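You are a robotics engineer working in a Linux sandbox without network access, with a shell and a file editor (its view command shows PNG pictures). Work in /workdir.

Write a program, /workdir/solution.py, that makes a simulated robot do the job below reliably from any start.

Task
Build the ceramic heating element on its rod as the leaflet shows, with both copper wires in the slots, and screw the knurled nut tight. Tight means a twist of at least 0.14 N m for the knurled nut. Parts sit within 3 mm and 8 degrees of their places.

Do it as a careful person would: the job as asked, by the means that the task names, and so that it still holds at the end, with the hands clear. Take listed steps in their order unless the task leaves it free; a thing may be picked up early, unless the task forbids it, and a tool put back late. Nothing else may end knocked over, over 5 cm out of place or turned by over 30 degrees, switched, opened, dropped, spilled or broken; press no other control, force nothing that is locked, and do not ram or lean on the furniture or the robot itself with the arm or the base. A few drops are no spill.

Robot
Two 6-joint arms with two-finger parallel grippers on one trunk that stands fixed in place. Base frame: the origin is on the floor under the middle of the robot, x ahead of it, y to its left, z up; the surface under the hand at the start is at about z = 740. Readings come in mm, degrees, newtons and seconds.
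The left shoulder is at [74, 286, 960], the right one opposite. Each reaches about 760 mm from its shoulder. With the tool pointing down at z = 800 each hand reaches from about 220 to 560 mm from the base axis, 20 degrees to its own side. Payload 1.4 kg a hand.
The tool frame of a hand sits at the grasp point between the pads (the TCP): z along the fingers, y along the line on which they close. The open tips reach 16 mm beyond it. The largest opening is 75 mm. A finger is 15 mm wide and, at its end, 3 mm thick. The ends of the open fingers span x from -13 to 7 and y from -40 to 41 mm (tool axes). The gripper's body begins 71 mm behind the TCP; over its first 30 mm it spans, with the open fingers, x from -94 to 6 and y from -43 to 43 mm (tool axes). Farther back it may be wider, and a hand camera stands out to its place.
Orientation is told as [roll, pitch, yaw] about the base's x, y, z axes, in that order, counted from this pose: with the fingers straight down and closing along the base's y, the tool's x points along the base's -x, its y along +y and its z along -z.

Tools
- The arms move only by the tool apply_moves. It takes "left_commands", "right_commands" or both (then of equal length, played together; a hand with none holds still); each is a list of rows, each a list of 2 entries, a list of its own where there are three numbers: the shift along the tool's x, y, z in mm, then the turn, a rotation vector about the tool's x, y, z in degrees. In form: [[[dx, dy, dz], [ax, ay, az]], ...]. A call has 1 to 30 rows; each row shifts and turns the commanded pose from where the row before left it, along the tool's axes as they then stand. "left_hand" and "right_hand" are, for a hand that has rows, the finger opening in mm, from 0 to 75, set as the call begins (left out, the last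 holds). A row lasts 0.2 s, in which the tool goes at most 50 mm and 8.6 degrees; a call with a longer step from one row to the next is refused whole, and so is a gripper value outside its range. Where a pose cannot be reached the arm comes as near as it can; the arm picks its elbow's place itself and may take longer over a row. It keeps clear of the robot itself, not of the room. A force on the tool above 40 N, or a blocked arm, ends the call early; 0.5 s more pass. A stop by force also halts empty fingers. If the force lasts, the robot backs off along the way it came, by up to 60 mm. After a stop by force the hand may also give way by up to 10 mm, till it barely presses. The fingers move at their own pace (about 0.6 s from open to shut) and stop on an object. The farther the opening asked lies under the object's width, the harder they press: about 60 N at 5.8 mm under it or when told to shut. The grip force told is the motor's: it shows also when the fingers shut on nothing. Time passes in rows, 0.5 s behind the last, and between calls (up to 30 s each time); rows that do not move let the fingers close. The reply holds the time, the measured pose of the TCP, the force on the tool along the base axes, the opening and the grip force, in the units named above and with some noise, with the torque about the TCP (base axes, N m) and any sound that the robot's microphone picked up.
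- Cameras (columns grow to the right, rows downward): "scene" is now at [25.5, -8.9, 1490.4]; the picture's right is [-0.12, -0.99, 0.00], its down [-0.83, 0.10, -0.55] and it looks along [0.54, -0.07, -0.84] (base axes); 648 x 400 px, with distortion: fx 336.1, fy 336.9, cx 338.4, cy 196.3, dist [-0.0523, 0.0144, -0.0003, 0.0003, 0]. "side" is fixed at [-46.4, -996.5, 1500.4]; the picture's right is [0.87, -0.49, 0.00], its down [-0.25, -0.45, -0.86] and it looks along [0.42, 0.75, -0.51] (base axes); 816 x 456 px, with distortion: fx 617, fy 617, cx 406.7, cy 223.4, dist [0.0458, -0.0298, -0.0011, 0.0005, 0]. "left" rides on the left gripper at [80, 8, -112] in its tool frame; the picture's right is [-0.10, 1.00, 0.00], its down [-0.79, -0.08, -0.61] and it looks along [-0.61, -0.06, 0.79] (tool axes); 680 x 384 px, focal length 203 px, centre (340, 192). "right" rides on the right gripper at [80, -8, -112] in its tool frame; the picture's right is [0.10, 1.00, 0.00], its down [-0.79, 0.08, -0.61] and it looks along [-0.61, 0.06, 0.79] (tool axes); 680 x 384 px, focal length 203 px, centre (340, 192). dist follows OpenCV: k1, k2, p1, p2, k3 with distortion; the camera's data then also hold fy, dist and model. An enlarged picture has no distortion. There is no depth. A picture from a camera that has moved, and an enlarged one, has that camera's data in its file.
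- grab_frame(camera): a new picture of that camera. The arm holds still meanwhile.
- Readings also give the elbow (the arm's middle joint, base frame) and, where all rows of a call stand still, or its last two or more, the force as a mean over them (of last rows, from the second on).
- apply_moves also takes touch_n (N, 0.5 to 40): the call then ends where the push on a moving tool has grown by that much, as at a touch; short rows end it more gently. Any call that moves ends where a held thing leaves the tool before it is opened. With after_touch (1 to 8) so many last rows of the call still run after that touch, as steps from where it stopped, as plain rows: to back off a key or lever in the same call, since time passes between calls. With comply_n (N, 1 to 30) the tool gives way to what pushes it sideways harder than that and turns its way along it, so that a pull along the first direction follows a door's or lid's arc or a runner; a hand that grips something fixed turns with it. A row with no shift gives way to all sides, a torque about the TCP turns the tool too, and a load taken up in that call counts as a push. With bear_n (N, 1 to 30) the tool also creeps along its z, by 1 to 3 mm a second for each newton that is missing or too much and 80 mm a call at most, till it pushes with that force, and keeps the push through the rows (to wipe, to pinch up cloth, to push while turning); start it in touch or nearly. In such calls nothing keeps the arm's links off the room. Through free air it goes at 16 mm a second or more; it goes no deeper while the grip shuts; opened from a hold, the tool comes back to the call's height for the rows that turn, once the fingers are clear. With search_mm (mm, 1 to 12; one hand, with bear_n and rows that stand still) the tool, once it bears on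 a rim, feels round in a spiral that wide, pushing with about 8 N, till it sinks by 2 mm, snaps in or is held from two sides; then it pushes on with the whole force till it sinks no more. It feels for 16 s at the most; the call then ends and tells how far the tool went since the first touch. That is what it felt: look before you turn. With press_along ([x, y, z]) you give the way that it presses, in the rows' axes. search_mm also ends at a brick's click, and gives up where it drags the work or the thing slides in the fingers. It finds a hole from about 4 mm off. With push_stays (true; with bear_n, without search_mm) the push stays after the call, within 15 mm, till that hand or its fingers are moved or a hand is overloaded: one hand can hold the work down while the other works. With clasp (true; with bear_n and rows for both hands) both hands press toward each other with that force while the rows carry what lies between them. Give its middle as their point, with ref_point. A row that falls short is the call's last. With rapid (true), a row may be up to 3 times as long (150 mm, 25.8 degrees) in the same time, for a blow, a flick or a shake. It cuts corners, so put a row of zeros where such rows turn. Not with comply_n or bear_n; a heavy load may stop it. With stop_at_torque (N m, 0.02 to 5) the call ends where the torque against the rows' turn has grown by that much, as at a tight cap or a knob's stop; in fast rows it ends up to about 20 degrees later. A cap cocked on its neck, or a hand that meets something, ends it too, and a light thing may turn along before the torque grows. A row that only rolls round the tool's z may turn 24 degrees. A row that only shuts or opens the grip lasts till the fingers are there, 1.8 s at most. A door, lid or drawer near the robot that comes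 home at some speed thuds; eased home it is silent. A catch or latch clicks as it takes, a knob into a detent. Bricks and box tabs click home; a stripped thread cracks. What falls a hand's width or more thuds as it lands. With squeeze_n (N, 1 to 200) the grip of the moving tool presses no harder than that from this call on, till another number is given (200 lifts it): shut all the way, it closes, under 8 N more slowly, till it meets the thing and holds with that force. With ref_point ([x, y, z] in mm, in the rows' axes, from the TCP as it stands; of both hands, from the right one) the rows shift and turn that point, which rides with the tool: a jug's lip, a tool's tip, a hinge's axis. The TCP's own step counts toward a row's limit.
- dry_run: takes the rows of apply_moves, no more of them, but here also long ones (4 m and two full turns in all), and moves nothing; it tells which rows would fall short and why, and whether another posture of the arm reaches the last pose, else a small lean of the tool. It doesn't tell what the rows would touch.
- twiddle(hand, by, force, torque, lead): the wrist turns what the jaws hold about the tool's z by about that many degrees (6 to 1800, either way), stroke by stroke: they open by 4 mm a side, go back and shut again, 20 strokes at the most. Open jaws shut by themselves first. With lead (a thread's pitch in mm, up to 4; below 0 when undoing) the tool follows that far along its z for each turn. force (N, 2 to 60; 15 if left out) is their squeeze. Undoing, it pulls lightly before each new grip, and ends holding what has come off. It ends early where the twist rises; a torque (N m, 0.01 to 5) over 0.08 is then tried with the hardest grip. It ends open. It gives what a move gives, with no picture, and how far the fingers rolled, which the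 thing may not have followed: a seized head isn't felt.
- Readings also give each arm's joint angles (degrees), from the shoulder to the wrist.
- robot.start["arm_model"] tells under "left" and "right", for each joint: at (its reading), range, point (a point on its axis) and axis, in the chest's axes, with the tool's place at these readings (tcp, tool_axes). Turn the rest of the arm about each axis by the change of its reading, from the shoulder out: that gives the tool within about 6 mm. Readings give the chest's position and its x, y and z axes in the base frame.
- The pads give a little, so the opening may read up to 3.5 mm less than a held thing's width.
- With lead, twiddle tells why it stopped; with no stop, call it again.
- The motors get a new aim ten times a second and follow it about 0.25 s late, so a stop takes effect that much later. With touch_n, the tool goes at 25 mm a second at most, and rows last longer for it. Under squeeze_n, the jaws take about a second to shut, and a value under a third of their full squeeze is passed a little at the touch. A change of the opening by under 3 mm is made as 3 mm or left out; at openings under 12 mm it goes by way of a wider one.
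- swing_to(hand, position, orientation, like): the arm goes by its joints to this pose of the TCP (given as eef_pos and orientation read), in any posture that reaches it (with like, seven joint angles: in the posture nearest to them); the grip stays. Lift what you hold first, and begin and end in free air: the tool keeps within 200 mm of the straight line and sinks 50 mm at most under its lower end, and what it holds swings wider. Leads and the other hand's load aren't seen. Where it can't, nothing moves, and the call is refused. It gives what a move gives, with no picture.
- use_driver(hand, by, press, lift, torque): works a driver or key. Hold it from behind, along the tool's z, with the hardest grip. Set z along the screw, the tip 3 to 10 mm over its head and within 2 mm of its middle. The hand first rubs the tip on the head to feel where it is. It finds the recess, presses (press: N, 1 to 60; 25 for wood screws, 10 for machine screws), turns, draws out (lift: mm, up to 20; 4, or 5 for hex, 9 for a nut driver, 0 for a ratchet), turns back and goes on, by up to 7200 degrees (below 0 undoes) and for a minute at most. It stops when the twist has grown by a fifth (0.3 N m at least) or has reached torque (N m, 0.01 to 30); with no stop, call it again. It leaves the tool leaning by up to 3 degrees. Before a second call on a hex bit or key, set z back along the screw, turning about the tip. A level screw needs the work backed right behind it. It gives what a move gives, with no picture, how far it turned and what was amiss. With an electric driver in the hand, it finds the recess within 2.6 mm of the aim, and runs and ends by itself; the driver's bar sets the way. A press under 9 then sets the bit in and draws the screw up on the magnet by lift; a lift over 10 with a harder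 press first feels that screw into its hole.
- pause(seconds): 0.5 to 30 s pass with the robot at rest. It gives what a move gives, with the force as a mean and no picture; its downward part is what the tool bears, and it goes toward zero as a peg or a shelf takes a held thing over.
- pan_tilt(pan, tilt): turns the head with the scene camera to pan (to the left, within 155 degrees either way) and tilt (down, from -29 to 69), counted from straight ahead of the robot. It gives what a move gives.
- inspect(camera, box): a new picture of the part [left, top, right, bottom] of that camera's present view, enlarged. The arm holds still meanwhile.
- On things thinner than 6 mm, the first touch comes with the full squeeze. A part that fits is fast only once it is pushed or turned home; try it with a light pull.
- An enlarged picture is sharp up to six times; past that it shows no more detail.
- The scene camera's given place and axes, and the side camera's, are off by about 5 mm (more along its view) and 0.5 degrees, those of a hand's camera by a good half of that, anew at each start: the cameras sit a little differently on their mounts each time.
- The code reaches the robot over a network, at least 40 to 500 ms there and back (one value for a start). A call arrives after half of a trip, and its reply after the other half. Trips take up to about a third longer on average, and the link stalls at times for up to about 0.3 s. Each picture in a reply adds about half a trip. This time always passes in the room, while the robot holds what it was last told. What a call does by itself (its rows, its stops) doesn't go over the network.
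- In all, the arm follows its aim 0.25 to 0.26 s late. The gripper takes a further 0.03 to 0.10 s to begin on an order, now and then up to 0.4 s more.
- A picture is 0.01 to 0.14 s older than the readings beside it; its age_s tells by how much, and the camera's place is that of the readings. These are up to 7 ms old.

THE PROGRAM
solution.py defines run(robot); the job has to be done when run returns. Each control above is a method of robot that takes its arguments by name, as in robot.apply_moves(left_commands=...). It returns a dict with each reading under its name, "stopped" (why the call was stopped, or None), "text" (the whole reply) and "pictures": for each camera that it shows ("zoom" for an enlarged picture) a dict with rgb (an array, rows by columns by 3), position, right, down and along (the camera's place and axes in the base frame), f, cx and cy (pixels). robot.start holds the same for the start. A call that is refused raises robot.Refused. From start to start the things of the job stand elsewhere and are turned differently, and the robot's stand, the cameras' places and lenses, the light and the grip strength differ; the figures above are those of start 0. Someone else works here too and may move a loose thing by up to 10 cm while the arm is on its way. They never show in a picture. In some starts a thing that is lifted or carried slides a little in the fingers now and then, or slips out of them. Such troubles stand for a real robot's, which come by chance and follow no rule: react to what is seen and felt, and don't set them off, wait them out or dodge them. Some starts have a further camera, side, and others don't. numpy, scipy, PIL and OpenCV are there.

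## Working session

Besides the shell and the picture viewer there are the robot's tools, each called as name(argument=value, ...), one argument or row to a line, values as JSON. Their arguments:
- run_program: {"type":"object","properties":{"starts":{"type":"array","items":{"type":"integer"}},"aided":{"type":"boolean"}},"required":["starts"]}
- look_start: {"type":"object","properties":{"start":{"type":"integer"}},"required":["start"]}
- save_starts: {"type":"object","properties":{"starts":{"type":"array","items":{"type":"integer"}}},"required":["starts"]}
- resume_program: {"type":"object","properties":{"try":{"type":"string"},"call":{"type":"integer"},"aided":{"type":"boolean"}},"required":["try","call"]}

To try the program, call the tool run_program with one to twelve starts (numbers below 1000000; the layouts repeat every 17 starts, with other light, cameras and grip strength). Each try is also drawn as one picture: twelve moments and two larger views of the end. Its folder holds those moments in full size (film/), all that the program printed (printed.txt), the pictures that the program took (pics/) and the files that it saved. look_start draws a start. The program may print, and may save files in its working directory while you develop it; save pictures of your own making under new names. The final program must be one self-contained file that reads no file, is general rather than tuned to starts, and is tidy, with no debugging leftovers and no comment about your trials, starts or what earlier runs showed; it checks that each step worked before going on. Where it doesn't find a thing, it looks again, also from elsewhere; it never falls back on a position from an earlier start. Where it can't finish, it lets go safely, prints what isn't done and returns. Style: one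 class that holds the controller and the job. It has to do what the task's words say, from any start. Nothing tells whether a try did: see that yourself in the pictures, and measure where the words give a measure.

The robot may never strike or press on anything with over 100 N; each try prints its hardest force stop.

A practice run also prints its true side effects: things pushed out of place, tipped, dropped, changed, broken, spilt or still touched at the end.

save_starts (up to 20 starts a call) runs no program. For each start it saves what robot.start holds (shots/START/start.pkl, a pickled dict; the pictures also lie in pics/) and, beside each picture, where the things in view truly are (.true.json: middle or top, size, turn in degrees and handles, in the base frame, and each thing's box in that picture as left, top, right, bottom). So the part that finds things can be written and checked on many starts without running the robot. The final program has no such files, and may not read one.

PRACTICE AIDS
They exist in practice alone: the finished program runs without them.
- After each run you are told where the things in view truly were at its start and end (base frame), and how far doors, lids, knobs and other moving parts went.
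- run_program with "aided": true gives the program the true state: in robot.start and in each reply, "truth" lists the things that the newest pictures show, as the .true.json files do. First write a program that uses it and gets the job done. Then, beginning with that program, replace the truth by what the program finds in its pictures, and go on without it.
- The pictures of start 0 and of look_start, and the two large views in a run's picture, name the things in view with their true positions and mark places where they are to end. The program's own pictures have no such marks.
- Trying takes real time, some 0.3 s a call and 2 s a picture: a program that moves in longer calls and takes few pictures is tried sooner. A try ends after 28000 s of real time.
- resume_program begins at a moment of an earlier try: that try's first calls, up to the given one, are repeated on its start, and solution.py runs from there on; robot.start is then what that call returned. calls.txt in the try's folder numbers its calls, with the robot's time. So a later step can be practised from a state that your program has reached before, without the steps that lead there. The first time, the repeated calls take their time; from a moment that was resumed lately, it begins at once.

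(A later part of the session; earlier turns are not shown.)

```bash
cd /workdir && sed -n 365,520p dev/p3_vision.py; cat dev/p4_control.py
```

```text
def keep_turn(kind, pose, earlier):
    """Of the turns about its axis in which a part looks the same, the nearest to the one it had."""
    if kind.slots:
        return pose if pose[:3, 0] @ earlier[:3, 0] > 0 else pose @ spin(180)
    return frame(pose[:3, 3], swing(earlier[:3, 2], pose[:3, 2]) @ earlier[:3, :3])


# ---------------------------------------------------------------- searching the table

WOOD = np.array([0.19, 0.3])
GLARE = 235
MAP_CELL = 2.0
MAP = np.mgrid[220:820:MAP_CELL, -560:560:MAP_CELL, 0:1][..., 0].transpose(1, 2, 0)


def tint(rgb):
    """A colour without its brightness: the log ratios of red to green and of green to blue."""
    level = np.log(rgb + 6.0)
    return level[..., :2] - level[..., 1:]


def shows(view, point, margin):
    """Whether the view shows the point with `margin` mm to spare all round."""
    depth, pixel = (point - view.eye) @ view.axes[2], project(view, point)
    return depth > 0 and min(*pixel, *(view.size - pixel)) > margin * view.f / depth


def colours_at(view, points):
    pixels = project(view, points).astype(np.float32)
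    return cv2.remap(view.rgb, pixels, None, cv2.INTER_LINEAR, borderMode=cv2.BORDER_REPLICATE)


def off_tint(kind, rgb):
    """How far colours are from a part's, from 0 to 1. What is overexposed may be paler than the part."""
    palest = kind.tint * np.where(rgb.max(-1, keepdims=True) > GLARE, 0.6, 1)
    return np.interp(length(tint(rgb) - np.clip(tint(rgb), palest, kind.tint)), [0.12, 0.3], [0, 1])


def cut_out(view, kind):
    """The view with a third layer in its edge fields, which keeps a swept outline on the part's colour."""
    astray = cv2.erode(cv2.blur(off_tint(kind, view.rgb).astype(np.float32), (3, 3)), np.ones((7, 7)))
    fields = {shrink: np.dstack([edge_field(view, shrink), -astray[::shrink, ::shrink]]) for shrink in (1, 2)}
    return Record(**{**vars(view), "fields": fields})


def stain(view, kind, pose):
    """The share of a part in this pose that the view shows in another colour than the part's."""
    rings = np.array([arc(radius - 1.8, z - 1.2 * np.sign(z), 0, 2 * np.pi, 100)[:, :3]
                      for radius, z in kind.model[0].profile if radius > 10])
    return off_tint(kind, cv2.blur(colours_at(view, place(pose, rings)), (5, 1))).mean()


def has_tint(view, kind, spot, reach):
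    """Whether a patch of the part's colour lies within `reach` mm of `spot`."""
    steps = np.linspace(-reach, reach, 25)
    patch = spot + steps[:, None, None] * view.axes[0] + steps[:, None] * view.axes[1]
    return np.sum(off_tint(kind, colours_at(view, patch)) < 0.06) > 20


def find_board(view):
    """Best fit of the board's top, with x along its length and y away from the robot.

    In light and in shade, the wood is redder than the table all along its edge.
    """
    places = MAP + UP * (TABLE_HEIGHT + BOARD[2])
    redness = tint(colours_at(view, places))[..., 0]
    cells = MAP_CELL * np.mgrid[-160:161, -160:161].transpose(1, 2, 0)

    def fit_at(yaw):
        axes = turn([0, 0, yaw])
        depth = (BOARD[:2] - np.abs(cells @ axes[:2, :2])).min(-1)
        band = depth * np.exp(-(depth / 9) ** 2)
        band /= np.where(band > 0, band[band > 0].sum(), -band[band < 0].sum())
        _, contrast, _, at = cv2.minMaxLoc(cv2.filter2D(redness, -1, band))
        return Record(pose=frame(places[at[::-1]], axes), score=contrast)

    rough = max(map(fit_at, range(-180, 0, 3)), key=score_of)
    return max(map(fit_at, heading(rough.pose[:3, 0]) + np.linspace(-2, 2, 9)), key=score_of)


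def balanced(view, head):
    """The view without the colour cast that it shows on the board."""
    wood = place(head, [(x, y, -HEAD_HEIGHT) for x in range(-260, 261, 10) for y in range(-120, 121, 10)])
    wood = [spot for spot in wood if shows(view, spot, 0)]
    if len(wood) > 30:
        red, yellow = np.median(tint(colours_at(view, np.array([wood]))), (0, 1)) - WOOD
        view.rgb *= np.exp([-red, 0, yellow])
    return view


def peaks(view, places, strength, least):
    """The places in view where `strength` has a peak, the strongest first."""
    found = (strength > least) & (strength == cv2.dilate(strength, np.ones((17, 17))))
    return [spot for spot in places[found][np.argsort(-strength[found])] if shows(view, spot, 0)]


def changed_spots(view, earlier):
    """Places that an earlier view showed otherwise."""
    places = MAP + UP * (TABLE_HEIGHT + 20)
    change = np.log(colours_at(view, places) + 15) - np.log(colours_at(earlier, places) + 15)
    change = length(cv2.GaussianBlur(change, (0, 0), 1) - cv2.GaussianBlur(change, (0, 0), 15))
    return peaks(view, places, cv2.GaussianBlur(change, (0, 0), 3), 0.07)


def round_spots(view):
    """Places where edges close round something of a part's size."""
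    places = MAP + UP * (TABLE_HEIGHT + 25)
    gx, gy = np.gradient(np.log(colours_at(view, places) + 10), axis=(0, 1))
    field = ((gx + 1j * gy) ** 2).sum(2) / ((gx * gx + gy * gy).sum(2) + FAINT_EDGE ** 2)
    x, y = MAP_CELL * np.mgrid[-16:17, -16:17]
    phi, roundness = np.arctan2(y, x), 0
    for radius in (11, 13, 16, 19, 22):
        sectors = []
        for middle in np.radians(np.arange(0, 360, 60)):
            weight = np.exp(-((np.hypot(x, y) - radius) / 2.5) ** 2) * np.maximum(0, np.cos(phi - middle)) ** 2
            sectors.append(cv2.filter2D(field.real, -1, weight * np.cos(2 * phi) / weight.sum())
                           + cv2.filter2D(field.imag, -1, weight * np.sin(2 * phi) / weight.sum()))
        roundness = np.maximum(roundness, np.sort(sectors, 0)[:4].mean(0))
    return peaks(view, places, roundness, 0.12)


def stances(kind, tilts):
    """Turns that put a part's axis at these angles from where it was."""
    return [frame(axes=turn([0, 0, bearing]) @ turn([0, tilt, 0]) @ turn([0, 0, spin - bearing]))
            for tilt in tilts for bearing in range(0, 360 if tilt % 180 else 1, 30)
            for spin in range(0, 180 if kind.slots else 1, 36 if tilt else 20)]


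def likeness(view, kind, fit):
    """How well edges and colour bear out a fit: about 0.7 for the part itself, under 0.5 for other things."""
    knurl = 0.12 * (kind is NUT)  # it frays the nut's outline
    edge_on = kind is WASHER and abs(unit(fit.pose[:3, 3] - view.eye) @ fit.pose[:3, 2]) < 0.2  # like any two lines
    return (fit.score + 3 * agreement(view, kind, fit)) / 4 + knurl - 0.2 * edge_on - 0.5 * stain(view, kind, fit.pose)


def best_stance(view, kind, pose, tilts, reach):
    """Best fit of a part within `reach` mm of the pose, and tilted from it by one of `tilts`."""
    guesses, merit = [pose @ stance for stance in stances(kind, tilts)], partial(likeness, view, kind)
    fit = locate(view, kind.model, guesses, reach, (10, 15, 3), 8 if kind.slots else 30, merit)
    fit = outdo(view, kind, fit, (10, 8, 3))
    return Record(kind=kind, pose=fit.pose, score=merit(fit))


def recognise(view, kind, spot, reach):
    """Best fit of a part within `reach` mm of `spot`, however it may lie."""
    view = cut_out(view, kind)
    standing = best_stance(view, kind, frame(spot), (0,), reach)
    if standing.score > SURE:
        return standing
    tilts = (25, 45, 67, 90) if kind.flips else (25, 45, 67, 90, 115, 145, 180)
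    lying = best_stance(view, kind, frame(spot), tilts, reach)
    if lying.score > 0.2:
        lying = max(lying, best_stance(view, kind, lying.pose, (0, 18), 6), key=score_of)
    return standing if standing.score > lying.score - 0.04 else lying


# ---------------------------------------------------------------- the robot and the job

HANDS = ("left", "right")
SIDE = {"left": 1, "right": -1}
TREMBLE = np.array([0.9, 2.0, -1.8, 1.8, 1.3, 1.0])
SHOULDER_PLAY = 1.1
SAG_LIMIT = np.array([8.0, 8.0, 14.0, 2.5, 2.5, 2.5])

# Balls that fill one finger and the gripper's body: x, y (of a finger: beyond its pad), z, radius.
FINGER = np.array([(6, 1.5, 15, 1.4), (-4, 1.5, 15, 1.4), (4, 3, 3, 3), (-14, 3, 3, 3), (2, 6, -12, 5),
                   (-26, 6, -12, 5), (-1, 10, -30, 9), (-40, 10, -30, 9), (-5, 14, -55, 13), (-80, 14, -55, 13)])
BODY = np.array([(x, y, -86, 17) for x in (-80, -44, -8) for y in (-29, 0, 29)]
                + [(-44, 0, -125, 34), (-44, 0, -175, 36), (-44, 0, -225, 45),
                   (10, 0, -122, 6), (35, 0, -122, 6), (60, 0, -122, 6), (85, 0, -119, 20)])
FREE_DEPTH = 57.5  # how far behind the TCP a thing between the fingers is well clear of the palm
GRIP_POINTS = [(3, 0, 10), (4, 0, 12), (4, 0, 14.5)]
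NUT_HOLD = frame(NUT.waist * UP, tool_axes(0, 46)) @ frame(-np.array(GRIP_POINTS[0]))
NUT_STROKE = 96.0
TIGHT_TWIST = 0.28  # N m: twice what the task asks for, as the reading includes some friction
REGRASP_COST = 7.0
ATTEMPTS = 12


def other(hand):
    return HANDS[hand == "left"]


def above(tool, height):
    """The tool drawn upward in the plane of its fingers."""
    return nudged(tool, height * unit(UP - tool[2, 1] * tool[:3, 1]))


def headroom(grips):
    """How far the rod's tip may pass beyond the middle of a part that has this pose in the tool."""
    return np.minimum((grips[..., 2, 3] + FREE_DEPTH) / np.maximum(np.abs(grips[..., 2, 2]), 0.1), 114)


def rows_for(poses):
    """The steps from each pose to the next, as the robot takes them."""
    steps = [inverse(start) @ end for start, end in zip(poses, poses[1:])]
    return [[step[:3, 3].tolist(), turn_of(step).tolist()] for step in steps]


class Job:
    """Drives the robot and builds the heating element."""

    def __init__(self, robot):
        self.robot = robot
        self.setbacks = (RuntimeError, ValueError, IndexError, cv2.error, robot.Refused)
        self.readings = start = robot.start
        chest = frame(start["chest position"], np.array(start["chest axes"]).T)
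        self.arms = {hand: arm_of(start["arm_model"][hand], chest) for hand in HANDS}
        self.aim = {hand: self.tool(hand) for hand in HANDS}
        self.sag = {hand: np.zeros(6) for hand in HANDS}
        self.lenses = {name: view_of(start["pictures"][name]) for name in ("scene", *HANDS)}
        self.mounts = {hand: inverse(self.tool(hand)) @ frame(self.lenses[hand].eye, self.lenses[hand].axes.T)
                       for hand in HANDS}
        self.head = None
        self.first_overview = None
        self.loose = []
        self.posts = []
        self.not_found = []
        self.failed_grasps = []
        self.load = None
        self.stacked = 0
        self.tight = False

    # ------------------------------------------------------------ readings and motion

    def call(self, control, **arguments):
        reply = getattr(self.robot, control)(**arguments)
        if "left_eef_pos" in reply:
            self.readings = reply
        return reply

    def tool(self, hand):
        """The tool's pose as it is read, brought into line with the scene camera."""
        axes = Rotation.from_euler("xyz", self.readings[hand + "_orientation"], degrees=True).as_matrix()
        return frame(self.readings[hand + "_eef_pos"] + self.arms[hand].offset, axes @ tool_axes(0, 0))

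    def shift_arm(self, hand, shift):
        """Correct all that is known of an arm's place. Nothing moves."""
        arm = self.arms[hand]
        arm.offset, arm.points = arm.offset + shift, arm.points + shift
        arm.tool, self.aim[hand] = nudged(arm.tool, shift), nudged(self.aim[hand], shift)

    def gap(self, hand):
        return self.readings[hand + "_finger_gap"]

    def outward(self, hand, point):
        """Heading from the hand's shoulder to a point."""
        return heading(point - self.arms[hand].points[0])

    def follow(self, hand, poses, opening=None, **options):
        """Lead the commanded pose through `poses`, one a row. Gives the reason if the arm was stopped."""
        if opening is not None:
            options[hand + "_hand"] = float(opening)
        for first in range(0, len(poses), 30):
            leg = [self.aim[hand], *poses[first:first + 30]]
            reply = self.call("apply_moves", **{hand + "_commands": rows_for(leg)}, **options)
            stopped = reply["stopped"] or "out of reach" in reply["text"] and f"the {hand} hand fell short"
            self.aim[hand] = self.tool(hand) if stopped else leg[-1]
            if stopped:
                return stopped
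        return None

    def lead(self, hand, poses, **options):
        """Like `follow`, where a stop is a setback."""
        stopped = self.follow(hand, poses, **options)
        if stopped:
            raise RuntimeError(stopped)

    def move(self, hand, *poses, pace=35.0, **options):
        """Go along straight lines through `poses`, at `pace` mm a row."""
        self.lead(hand, route([self.aim[hand], *poses], pace), **options)

    def can_reach(self, hand, *poses):
        rows = rows_for([self.aim[hand], *poses])
        return "short" not in self.call("dry_run", **{hand + "_commands": rows})["text"]

    def ease(self, hand, pose, rows=14):
        """Go a short way while the joints tremble less and less, which undoes their friction."""
        arm = self.arms[hand]
        (start, end), room = solve(arm, [self.aim[hand], pose])
        if room.min() < 1 - SPARE_REACH:
            raise RuntimeError(f"the {hand} arm is at the end of its reach")
        count = np.arange(rows + 1)[:, None]
        middle = end + (start - end) * np.maximum(0, 1 - (count + 1) / 3)
        self.lead(hand, chain(arm, middle + TREMBLE * (1 - count / rows) * (-1) ** count)[0])

    def approach(self, hand, pose, gain=0.7):
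        """One eased step that brings the read pose to `pose`, allowing for the arm's sag."""
        sag = self.sag[hand]
        target = nudged(pose, -sag[:3], -sag[3:])
        way = difference(target, self.aim[hand])
        if length(way[:3]) > 20 or length(way[3:]) > 5:
            self.move(hand, target, pace=12)
        self.ease(hand, target)
        error = difference(self.tool(hand), pose)
        sag[:] = np.clip(sag + gain * error, -SAG_LIMIT, SAG_LIMIT)
        return error

    def settle(self, hand, pose, level, height):
        """Bring the read pose to within about `level` mm sideways and `height` mm in height of `pose`."""
        for attempt in range(7):
            error = self.approach(hand, pose, 0.6)
            slack = 1 + 0.15 * attempt
            if length(error[:2]) < level * slack and abs(error[2]) < height * slack:
                return True
        return False

    def dip(self, hand, depth, play=SHOULDER_PLAY):
        """Lower the tool by the shoulder alone: the other joints' friction then keeps it from swerving."""
        arm = self.arms[hand]
        joints = np.tile(solve(arm, self.aim[hand])[0], (6, 1))
        radius = length((self.aim[hand][:3, 3] - chain(arm, joints[0])[2][0, 1])[:2])
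        joints[:, 1] += np.linspace(0.7 * play, play + np.degrees(depth / radius), len(joints))
        self.lead(hand, chain(arm, joints)[0])

    def fingers(self, hand, opening, **options):
        self.lead(hand, [self.aim[hand]], opening=opening, **options)

    def look(self, camera, middle, span):
        """An enlarged picture that shows `span` mm from top to bottom round the point `middle`."""
        lens = self.lenses[camera]
        if camera in HANDS:
            pose = self.tool(camera) @ self.mounts[camera]
            lens.eye, lens.axes = pose[:3, 3], pose[:3, :3].T
        depth = (middle - lens.eye) @ lens.axes[2]
        stretch = length(middle - lens.eye) / depth
        half = lens.size / 2 * np.clip(span * stretch * lens.f / depth / lens.size[1], 1 / 6, 1)
        centre = np.clip(project(lens, middle), half, lens.size - half)
        reply = self.call("inspect", camera=camera, box=np.r_[centre - half, centre + half].tolist())
        view = view_of(reply["pictures"]["zoom"])
        if camera in HANDS:
            view.eye += self.arms[camera].offset - self.tool(camera)[:3, :3] @ self.arms[camera].squint
            view.tool = frame(view.eye, view.axes.T) @ inverse(self.mounts[camera])
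        return view

    # ------------------------------------------------------------ keeping clear of things

    def columns(self, ignore):
        """What stands on the table, as upright cylinders: the middle of each one's top, and its radius."""
        tip = self.head[:3, 3]
        found = [(tip, 4), (tip - UP * min(WIRE_DROP, bare_rod(self.stacked)), 18)]
        found += [(post, 12) for post in self.posts]
        for part in self.loose:
            if part is not ignore:
                wide, high = extent(part.kind, part.pose)
                found.append((part.pose[:3, 3] + high * UP, wide))
        return found

    def distances(self, points, ignore=None):
        """Rough distance of each point from the table and from what stands on it."""
        local = place(inverse(self.head), points)
        height = local[..., 2] + HEAD_HEIGHT
        found = [np.maximum((np.abs(local[..., :2]) - slab[:2]).max(-1), height - slab[2]) for slab in SLABS]
        for top, radius in self.columns(ignore):
            found.append(np.maximum(length(points[..., :2] - top[:2]) - radius, points[..., 2] - top[2]))
        return np.min(found, 0)

    def elbow_room(self, points, aside=80):
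        """How far each point stays within the space over the board; beyond it stand the leaflet and other things."""
        x, y, z = np.moveaxis(place(inverse(self.head), points) + [0, 0, HEAD_HEIGHT], -1, 0)
        return np.minimum(BOARD[0] + np.minimum(aside + 0.7 * z, 280) - np.abs(x), BOARD[1] + 50 + 0.5 * z - y)

    def clearance(self, poses, opening, ignore=None):
        """For each tool pose the room round the fingers' ends, round the rest of the gripper, and to the sides."""
        poses = np.reshape(poses, (-1, 4, 4))
        fingers = [(FINGER + [0, opening / 2, 0, 0]) * [1, side, 1, 1] for side in (1, -1)]
        balls = np.vstack([*fingers, BODY])
        points = balls[:, :3] @ poses[:, :3, :3].transpose(0, 2, 1) + poses[:, None, :3, 3]
        room, around = self.distances(points, ignore) - balls[:, 3], self.elbow_room(points, 50) - balls[:, 3]
        return room[:, balls[:, 2] > 0].min(1), room[:, balls[:, 2] <= 0].min(1), around.min(1)

    def rest_pose(self, hand):
        """A pose beside the robot that leaves the table in the scene camera's sight."""
        return frame(self.arms[hand].points[0] + [170, 70 * SIDE[hand], 80], tool_axes(15 * SIDE[hand], 15))

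    def easy_pose(self, hand, yaw, height):
        """A pose in the middle of the arm's reach."""
        return frame(self.arms[hand].points[0] * [1, 1, 0] + polar(340, np.radians(yaw), height), tool_axes(yaw, 35))

    def raised(self, hand, pose, height):
        """The pose lifted to `height`, and drawn toward an easy one as far as the arm's reach demands."""
        lifted = nudged(pose, max(0.0, height - pose[2, 3]) * UP)
        options = [lifted, *route([lifted, self.easy_pose(hand, self.outward(hand, pose[:3, 3]), lifted[2, 3])], 10)]
        return options[np.argmax(solve(self.arms[hand], options)[1] > 5)]

    def travel(self, hand, goal, opening=None):
        """Go from one free pose to another, over what lies between them."""
        start, arm, tip = self.aim[hand], self.arms[hand], self.head[2, 3]
        ways = [[self.raised(hand, start, height), self.raised(hand, goal, height)] for height in (tip - 70, tip + 65)]
        ways.append([ways[1][0], self.easy_pose(hand, self.outward(hand, self.head[:3, 3]) / 2, tip + 70), ways[1][1]])
        for way in ways:
            poses = route(way, 15)
            if solve(arm, poses)[1].min() > 0 and np.min(self.clearance(poses, 75)[:2]) > 35:
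                break
        self.move(hand, *way, goal, opening=opening)

    def park(self, hand):
        if length(difference(self.aim[hand], self.rest_pose(hand))[:3]) > 1:
            if self.head is None:
                self.move(hand, self.rest_pose(hand))
            else:
                self.travel(hand, self.rest_pose(hand), 75)
```

```bash
cd /workdir && cat dev/p6_stack.py
```

```text
    # ------------------------------------------------------------ choosing a grasp

    def hover(self, head, kind, gap):
        """Pose of a part whose underside is `gap` mm above the rod's tip."""
        return head @ frame(UP * (gap + kind.height / 2))

    def threading_options(self, hand, kind, grips):
        """For each pose of the part in the tool: its best turn on the rod, and the cost of that."""
        grips = np.reshape(grips, (-1, 4, 4))
        holds = np.linalg.inv(grips)
        facing = self.outward(hand, self.head[:3, 3]) + 30 * (kind is NUT)
        yaws = np.degrees(np.arctan2(holds[:, 1, 2], holds[:, 0, 2])) + heading(self.head[:3, 0])
        turns = 180 * np.round((facing - yaws) / 180) if kind.slots else wrapped(facing - yaws)
        holds = np.array([spin(degrees) for degrees in turns]) @ holds
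        room = np.min([solve(self.arms[hand], self.hover(self.head, kind, gap) @ holds)[1]
                       for gap in (30, -bare_rod(self.stacked))], 0)
        lean = np.degrees(np.arccos(np.clip(-holds[:, 2, 2], -1, 1)))
        roll = np.degrees(np.arcsin(np.clip(np.abs(holds[:, 2, 1]), 0, 1)))
        fall = bare_rod(self.stacked) - kind.height / 2 - headroom(grips)
        cost = strain(room) + (np.abs(lean - 46) + roll + np.clip(fall - 16, 0, 12)) / 8
        if kind.slots:
            slant = np.abs(wrapped(yaws - heading(self.head[:3, 1]), 180))
            cost += np.interp(slant, [0, 20, 32, 45, 52, 58], [0.8, 0, 0, 1.5, 4, 9], right=np.inf)
        fits = (room > 1) & (lean > 27) & (lean < 65) & (roll < 20) & (holds[:, 2, 0] < 0)
        return turns, np.where(fits, cost, np.inf)

    def free_spot(self, hand, ignore):
        """A place on the board that has room round it and suits the hand."""
        spots = place(self.head, [(x, y, -HEAD_HEIGHT) for x in range(-220, 221, 20) for y in range(-80, 81, 20)])
        shoulder = self.arms[hand].points[0] * [1, 1, 0]
        lanes = spots[:, None] + unit(shoulder - spots * [1, 1, 0])[:, None] * np.array([[0], [60], [120]])
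        things = [*self.columns(ignore), (self.head[:3, 3], length(SLABS[2, :2]))]
        room = np.min([length(lanes[..., :2] - top[:2]) - radius for top, radius in things], 0)
        room = (room + [0, 15, 15]).min(1)
        return spots[np.argmax(np.minimum(room, 75) - 0.15 * length(spots[:, :2] - shoulder[:2] - [430, 0]))]

    def resting_options(self, hand, kind, grips, ignore=None):
        """For each pose of the part in the tool: the best tool pose to set it down from, and its cost.

        Best is upright, or so near it that it rocks upright, with the slots across the arm's way;
        else on its side, with its top toward the arm.
        """
        spot, rock = self.free_spot(hand, ignore), 12 if kind is NUT else 28
        outward = self.outward(hand, spot)
        owners, poses, costs = [], [], []
        for number, grip in enumerate(grips):
            upright = np.degrees(np.arctan2(-grip[0, 2], -grip[2, 2]))
            for tilt, yaw in product((0, 90, 180, 270), outward + np.arange(-90, 91, 15)):
                lean = wrapped(upright + tilt)
                askew = 0 if tilt % 180 else np.clip(np.clip(lean, -25, 50) - lean, -rock, rock)
                if not -52 < lean + askew < 60:
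                    continue
                axes = tool_axes(yaw, lean + askew)
                part = frame(axes=axes) @ grip
                if tilt % 180:
                    astray = abs(wrapped(heading(-part[:3, 2]) - outward, 180 if kind.flips else 360))
                    costs.append(10 + np.interp(astray, [30, 90, 180], [0, 6, 30]))
                else:
                    astray = kind.slots * abs(wrapped(heading(part[:3, 1]) - outward, 180))
                    costs.append(np.interp(astray, [25, 60, 90], [0, 2, 8]) + 40 * (tilt > 0 and not kind.flips))
                poses.append(frame(spot + UP * extent(kind, part)[1] - part[:3, 3], axes))
                owners.append(number)
        poses, owners = np.array(poses), np.array(owners)
        tips, body, around = self.clearance(poses, 2 * kind.radius + 14, ignore)
        room = np.minimum(solve(self.arms[hand], poses)[1], solve(self.arms[hand], frame(45 * UP) @ poses)[1])
        costs = costs + strain(room) + 50 * (room < 3)
        costs += np.maximum(0, 12 - body) / 2 + np.maximum(0, -tips) + np.maximum(0, 20 - around) / 5
        best = [np.argmin(np.where(owners == number, costs, np.inf)) for number in range(len(grips))]
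        return poses[best], costs[best]

    def grasps(self, hand, part):
        """Tool poses that pinch the part across its axis without touching anything else, and their costs."""
        kind, axis = part.kind, part.pose[:3, 2]
        middle = place(part.pose, kind.waist * UP)
        poses, costs = [], []
        for yaw, lean in product(self.outward(hand, middle) + np.arange(-90, 91, 6), (0, 12, 24, 34, 42, 46, 50, 55)):
            level = tool_axes(yaw, lean)
            across = np.cross(axis, level[:, 2])
            across = unit(across) * np.sign(across @ level[:, 1]) if length(across) > 0.15 else level[:, 1]
            if abs(across @ axis) < 0.05 and abs(across[2]) < 0.65:
                axes = np.c_[np.cross(across, level[:, 2]), across, level[:, 2]]
                poses += [frame(middle - axes @ point, axes) for point in GRIP_POINTS]
                costs += [2 * abs(across[2]) + shallow for shallow in (0.0, 0.5, 2.5)]
        poses, costs = np.array(poses), np.array(costs)
        tips, body, around = self.clearance(poses, 2 * kind.radius + 18, part)
        room = np.minimum(*(solve(self.arms[hand], [above(pose, rise) for pose in poses])[1] for rise in (0, 45)))
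        sight = middle + ((poses @ self.mounts[hand])[:, None, :3, 3] - middle) * np.array([[0.3], [0.5], [0.7]])
        screened = np.maximum(0, 8 - self.distances(sight + 5 * UP, part).min(1))
        costs += strain(room) + np.maximum(0, 16 - body) / 3 + 2 * np.maximum(0, 2 - tips)
        costs += np.maximum(0, 20 - around) / 5 + screened / 3
        for failed in self.failed_grasps:
            if length(failed.tool[:3, 3] - middle) < 30:
                costs += 3 * (poses[:, :3, 2] @ failed.tool[:3, 2] > 0.95) + 2 * (failed.hand == hand)
        usable = (tips > -1.5) & (body > 5) & (room > 0)
        return poses[usable], costs[usable]

    def plans(self, part):
        """Ways to take the part: `direct` ones lead on to the rod, the others to a better place to lie."""
        found = []
        grasps = {hand: self.grasps(hand, part) for hand in HANDS}
        for direct, (hand, (poses, costs)) in product((True, False), grasps.items()):
            if not len(poses) or not direct and any(plan.direct and plan.cost < REGRASP_COST for plan in found):
                continue
            for lie in [part.pose, part.pose @ FLIP][:1 + (direct and part.kind.flips)]:
                grips = np.linalg.inv(poses) @ lie
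                after = (self.threading_options(hand, part.kind, grips)[1] if direct
                         else self.resting_options(hand, part.kind, grips, part)[1] + REGRASP_COST)
                found += [Record(part=part, hand=hand, lie=lie, tool=tool, cost=cost, direct=direct)
                          for tool, cost in zip(poses, costs + after) if cost < 60]
        return found

    def choose_plan(self, kind):
        """The cheapest way to take a part of this kind that the arm can really follow."""
        plans = [plan for part in self.known(kind) for plan in self.plans(part)]
        if not plans:
            raise RuntimeError(f"no {kind.name} that can be grasped is in sight")
        refused = []
        for plan in sorted(plans, key=lambda option: option.cost):
            if all(hand != plan.hand or length(difference(plan.tool, tool)) > 12 for hand, tool in refused):
                if self.can_reach(plan.hand, self.raised(plan.hand, plan.tool, self.head[2, 3]), plan.tool):
                    return plan
                refused.append((plan.hand, plan.tool))
        raise RuntimeError(f"the {kind.name} is out of reach")

    # ------------------------------------------------------------ picking and setting down

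    def find(self, hand, kind, expected, reach, span, doubt, unsure=False):
        """Find a part near its expected pose with a hand camera. If `unsure`, try its look-alike poses too."""
        view = self.look(hand, expected[:3, 3], span)
        fit = track(view, kind.model, expected, reach, doubt, unsure)
        fit = outdo(view, kind, fit, doubt) if unsure else fit
        self.note_sight(hand, kind, expected, reach, view, fit)
        if fit.score < SEEN:
            raise RuntimeError(f"the {kind.name} is not where it was")
        return Record(pose=keep_turn(kind, fit.pose, expected), view=view)

    def note_sight(self, *a): pass

    def go_to_part(self, kind):
        """Bring a hand over a part of this kind. Gives the plan, once the hand's camera bears it out, and the fit."""
        for _ in range(4):
            plan = self.choose_plan(kind)
            hand, part = plan.hand, plan.part
            self.failed_grasps.append(plan)
            self.park(other(hand))
            self.travel(hand, above(plan.tool, 45), 2 * kind.radius + 20)
            self.not_found.append(part)
            fit = self.find(hand, kind, plan.lie, 30, 95, (20, 5), unsure=True)
            self.not_found.pop()
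            tool = fit.pose @ inverse(plan.lie) @ plan.tool
            room = solve(self.arms[hand], [tool, above(tool, 45)])[1].min()
            if length(difference(fit.pose, plan.lie)[3:]) < 14 and room > -3:
                return plan, fit
            part.pose = levelled(kind, nudged(fit.pose, UP * (part.pose[2, 3] - fit.pose[2, 3])))
        raise RuntimeError(f"the hands find no hold on the {kind.name}")

    def close_in(self, plan, fit, height, slack):
        """Bring the open hand, by sight, to within `slack` mm of a pose `height` mm above its grasp.

        Gives the last fit, with the distance that is left as its `miss`.
        """
        hand, hold = plan.hand, inverse(plan.lie) @ plan.tool
        for _ in range(3):
            arrived = self.settle(hand, above(fit.pose @ hold, height), 0.65 * slack, 0.7 * slack)
            fit = self.find(hand, plan.part.kind, fit.pose, 8, 60, (5, 2, 1.2))
            error = difference(self.tool(hand), above(fit.pose @ hold, height))
            fit.miss = max(length(error[:2]), abs(error[2]))
            if fit.miss < slack or not arrived:
                break
        return fit

    def pick(self, plan, fit):
        """Centre the fingers over a part, lower them round it, take it up, and check that it came along."""
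        hand, kind = plan.hand, plan.part.kind
        clear = extent(kind, fit.pose)[1] + 14
        for _ in range(3):
            self.move(hand, above(fit.pose @ inverse(plan.lie) @ plan.tool, clear + 8), pace=12)
            fit = self.close_in(plan, fit, clear, 4.5)
            free_sag = self.sag[hand].copy()
            fit = self.close_in(plan, fit, 0, 2)
            if fit.miss < 4.5:
                break
            self.sag[hand] = free_sag
        else:
            raise RuntimeError(f"the hand does not get to the {kind.name}")
        self.fingers(hand, 0, squeeze_n=40 if kind is WASHER else 22)
        self.load = Record(hand=hand, kind=kind, grip=inverse(fit.view.tool) @ fit.pose,
                           ground=fit.pose[2, 3] - plan.lie[2, 3])
        self.loose = [part for part in self.loose if part is not plan.part]
        self.move(hand, nudged(self.aim[hand], 55 * UP), pace=12)
        self.check_load(unsure=not kind.flips)
        self.failed_grasps.pop()

    def holds_load(self):
        return self.load is not None and self.gap(self.load.hand) > 2 * self.load.kind.radius - 8

    def check_load(self, unsure=False):
        """Measure anew how the part sits in the fingers. If `unsure`, try its look-alike poses too."""
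        hand, kind = self.load.hand, self.load.kind
        if not self.holds_load():
            raise RuntimeError(f"the {kind.name} is not in the fingers")
        view = self.look(hand, place(self.tool(hand), self.load.grip[:3, 3]), 58)
        expected = view.tool @ self.load.grip
        depth = 0.1 if kind is WASHER else 3  # the pads hide the washer's width, and with it its distance
        fit = locate(view, kind.model, [expected], 8, (5, 4, depth))
        if fit.score < SEEN + 0.1:
            pivoted = [nudged(expected, degrees=view.tool[:3, 1] * degrees) for degrees in range(-40, 41, 8)]
            wider = locate(view, kind.model, pivoted, 14, (8, 6, depth), 8)
            wider = refine(view, kind.model, wider.pose, (5, 4, depth))
            fit = wider if wider.score > fit.score + 0.05 else fit
        fit = outdo(view, kind, fit, (5, 4, depth)) if unsure else fit
        self.note_sight(hand, kind, expected, 8, view, fit)
        unmoved = length(difference(fit.pose, expected)[:3]) < 2
        if fit.score < SEEN - 0.14 * unmoved:
            raise RuntimeError(f"the {kind.name} does not show in the fingers")
        self.load.grip = inverse(view.tool) @ keep_turn(kind, fit.pose, expected)

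    def lower(self, hand, way, step):
        """Go down by `way` mm, or until the hand no longer follows. Tells whether it got there."""
        floor = self.tool(hand)[2, 3] - way
        while self.tool(hand)[2, 3] > floor + 2:
            before = self.tool(hand)[2, 3]
            drop = np.clip(before - floor, 5, step)
            self.move(hand, nudged(self.aim[hand], -drop * UP), pace=6)
            if before - self.tool(hand)[2, 3] < drop / 3:
                return False
        return True

    def release(self, hand, opening):
        self.load = None
        self.fingers(hand, opening)

    def set_down(self):
        """Put the held part on a free place of the board."""
        hand, kind = self.load.hand, self.load.kind
        tool = nudged(self.resting_options(hand, kind, [self.load.grip])[0][0], UP * self.load.ground)
        self.travel(hand, nudged(tool, 45 * UP))
        self.move(hand, nudged(tool, 18 * UP), pace=10)
        self.lower(hand, self.tool(hand)[2, 3] - tool[2, 3] + 7, 6)
        self.move(hand, nudged(self.aim[hand], 2 * UP))
        self.release(hand, 2 * kind.radius + 14)
        self.move(hand, nudged(self.aim[hand], 55 * UP), pace=12)

    # ------------------------------------------------------------ threading

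    def rod_view(self, hand, tip, shown, margin):
        """A picture of the top `shown` mm of the rod, in which the held part counts as a screen."""
        view = self.look(hand, tip - UP * shown / 2, shown + 2 * margin)
        if self.load is not None:
            view.screens = [(partial(inside, self.load.kind.model[0]), view.tool @ self.load.grip)]
        return view

    def sight_rod(self, hand, expected, reach):
        """Fit of the head's pose as the hand's camera has it."""
        model, doubt = stack_model(self.stacked), 4 if reach > 10 else 1
        view = self.rod_view(hand, expected[:3, 3], bare_rod(self.stacked) + 20 if self.stacked else 110, reach + 3)
        rolls = (-4, -2, 0, 2, 4) if reach > 10 else (0,)
        guesses = [nudged(expected, degrees=view.axes[2] * roll) for roll in rolls]
        fit = locate_near(view, model, guesses, reach, (8, doubt, max(12, reach / 2)), 6)
        guesses = [nudged(fit.pose, degrees=UP * yaw) for yaw in (doubt + 1) * np.linspace(-1.5, 1.5, 5)]
        fit = max((locate(view, model, [guess], 2.5 * doubt, (6, 3), 1) for guess in guesses), key=score_of)
        fit = refine(view, model, fit.pose, (10, 6), (3, 2, 2, 2))
        self.note_rod(view, model, fit)
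        return fit

    def sight_tip(self, hand, head):
        """The head's pose, made exact at the rod's tip from a close picture. Bare wires tell its distance too."""
        bare = bare_rod(self.stacked)
        view, model = self.rod_view(hand, head[:3, 3], min(bare, 40), 8), head_model(min(bare, 50))
        fit = locate(view, model, [head], 3, (3, 0.1, 0.1))
        if len(model) > 1:
            turned = [head @ spin(yaw) for yaw in range(-9, 10, 3)]
            fit = max(fit, locate(view, model, turned, 12, (8, 2), 6), key=score_of)
        self.note_rod(view, model, fit)
        return fit.pose if fit.score > 0.3 else head

    def note_rod(self, *a): pass

    def over_rod(self, head, gap):
        """The tool pose that holds the part's underside `gap` mm above the rod's tip."""
        turns, costs = self.threading_options(self.load.hand, self.load.kind, self.load.grip)
        if np.isinf(costs[0]):
            raise RuntimeError(f"the {self.load.kind.name} sits badly in the fingers")
        return self.hover(head, self.load.kind, gap) @ spin(turns[0]) @ inverse(self.load.grip)

    def underside(self, head):
        """Middle of the held part's underside, from the rod's tip."""
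        pose = inverse(head) @ self.tool(self.load.hand) @ self.load.grip
        return place(pose, -UP * self.load.kind.height / 2)

    def thread(self):
        """Bring the held part's hole over the rod's tip and on to it. Gives the head's pose as seen."""
        hand, head = self.load.hand, self.head
        self.travel(hand, self.over_rod(head, 32))
        for lift in (0, 12, 24):
            if lift:
                self.move(hand, self.over_rod(head, 32 + lift), pace=8)
            self.check_load()
            fit = self.sight_rod(hand, head, 24 + lift / 2)
            if fit.score > SEEN:
                break
        else:
            raise RuntimeError("the rod does not show")
        head = fit.pose
        for beyond in (-0.4, -1, 1, -2.5, 2.5, -4, 4):
            self.move(hand, self.over_rod(head, 19), pace=6)
            self.settle(hand, self.over_rod(head, 11), 1.8, 2.5)
            self.check_load()
            fit = self.sight_rod(hand, head, 5)
            head = self.sight_tip(hand, fit.pose if fit.score > SEEN else head)
            ahead = unit(self.tool(hand)[:3, 2] * [1, 1, 0])
            self.settle(hand, nudged(self.over_rod(head, 6), ahead * beyond), 0.6, 2.5)
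            if self.enter(head):
                return head
            self.move(hand, nudged(self.aim[hand], 20 * UP), pace=6)
        raise RuntimeError(f"the {self.load.kind.name} does not go on the rod")

    def enter(self, head):
        """Dip the held part on to the rod. False if it meets the tip instead."""
        hand, kind, before = self.load.hand, self.load.kind, self.load.grip
        for attempt in range(3):
            self.dip(hand, *((4, 0) if attempt else (self.underside(head)[2] + 7,)))
            if kind is NUT and attempt == 1:
                self.twist_load(-60)
            self.check_load()
            shift = difference(self.load.grip, before)
            if length(shift[:3]) > 3 or angle(self.load.grip[:3, 2], before[:3, 2]) > 7:
                return False
            if self.underside(head)[2] < -3.5 and (attempt or kind is not NUT):
                return length(self.underside(head)[:2]) < 6 + 4 * (kind is NUT)
        return False

    def twist_load(self, degrees):
        """Turn the held part about its own axis."""
        hand, part = self.load.hand, self.aim[self.load.hand] @ self.load.grip
        self.lead(hand, [pose @ inverse(self.load.grip) for pose in route([part, part @ spin(degrees)], 30)])

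    def slide_home(self, head):
        """Lower the threaded part over the wires to just above its seat, or till the rod's tip nears the palm."""
        hand, kind = self.load.hand, self.load.kind
        if kind.slots:
            self.lower(hand, self.underside(head)[2] + WIRE_DROP - 6, 30)
            self.lower(hand, self.underside(head)[2] + WIRE_DROP + 10, 10)
            for degrees in (7, -14, 21, -28, 0):
                if self.underside(head)[2] < -WIRE_DROP - 4:
                    break
                if not degrees:
                    raise RuntimeError(f"the {kind.name}'s slots do not meet the wires")
                self.twist_load(degrees)
        fingertip = place(inverse(head) @ self.tool(hand), [7, 0, 16])[2]
        to_seat = min(self.underside(head)[2], fingertip) + bare_rod(self.stacked) - 3
        to_palm = self.underside(head)[2] + kind.height / 2 + headroom(self.load.grip)
        self.lower(hand, min(to_seat, to_palm), 30)

    def withdraw(self, hand):
        """Draw the open fingers back from the rod."""
        back = -unit(self.tool(hand)[:3, 2] * [1, 1, 0])
        self.move(hand, nudged(self.aim[hand], 45 * back + 20 * UP), pace=15)

    def mount(self, kind):
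        """Put a part of this kind on the rod, or else where it can be grasped better."""
        if not self.known(kind):
            self.survey(kind)
        plan, fit = self.go_to_part(kind)
        self.pick(plan, fit)
        if self.threading_options(plan.hand, kind, self.load.grip)[1][0] > (60 if plan.direct else 4):
            self.set_down()
            return
        head = self.thread()
        if kind is not NUT:
            self.slide_home(head)
        self.release(plan.hand, 2 * kind.radius + 25)
        self.withdraw(plan.hand)
        self.shift_arm(plan.hand, (self.head[:3, 3] - head[:3, 3]) / 2)
```

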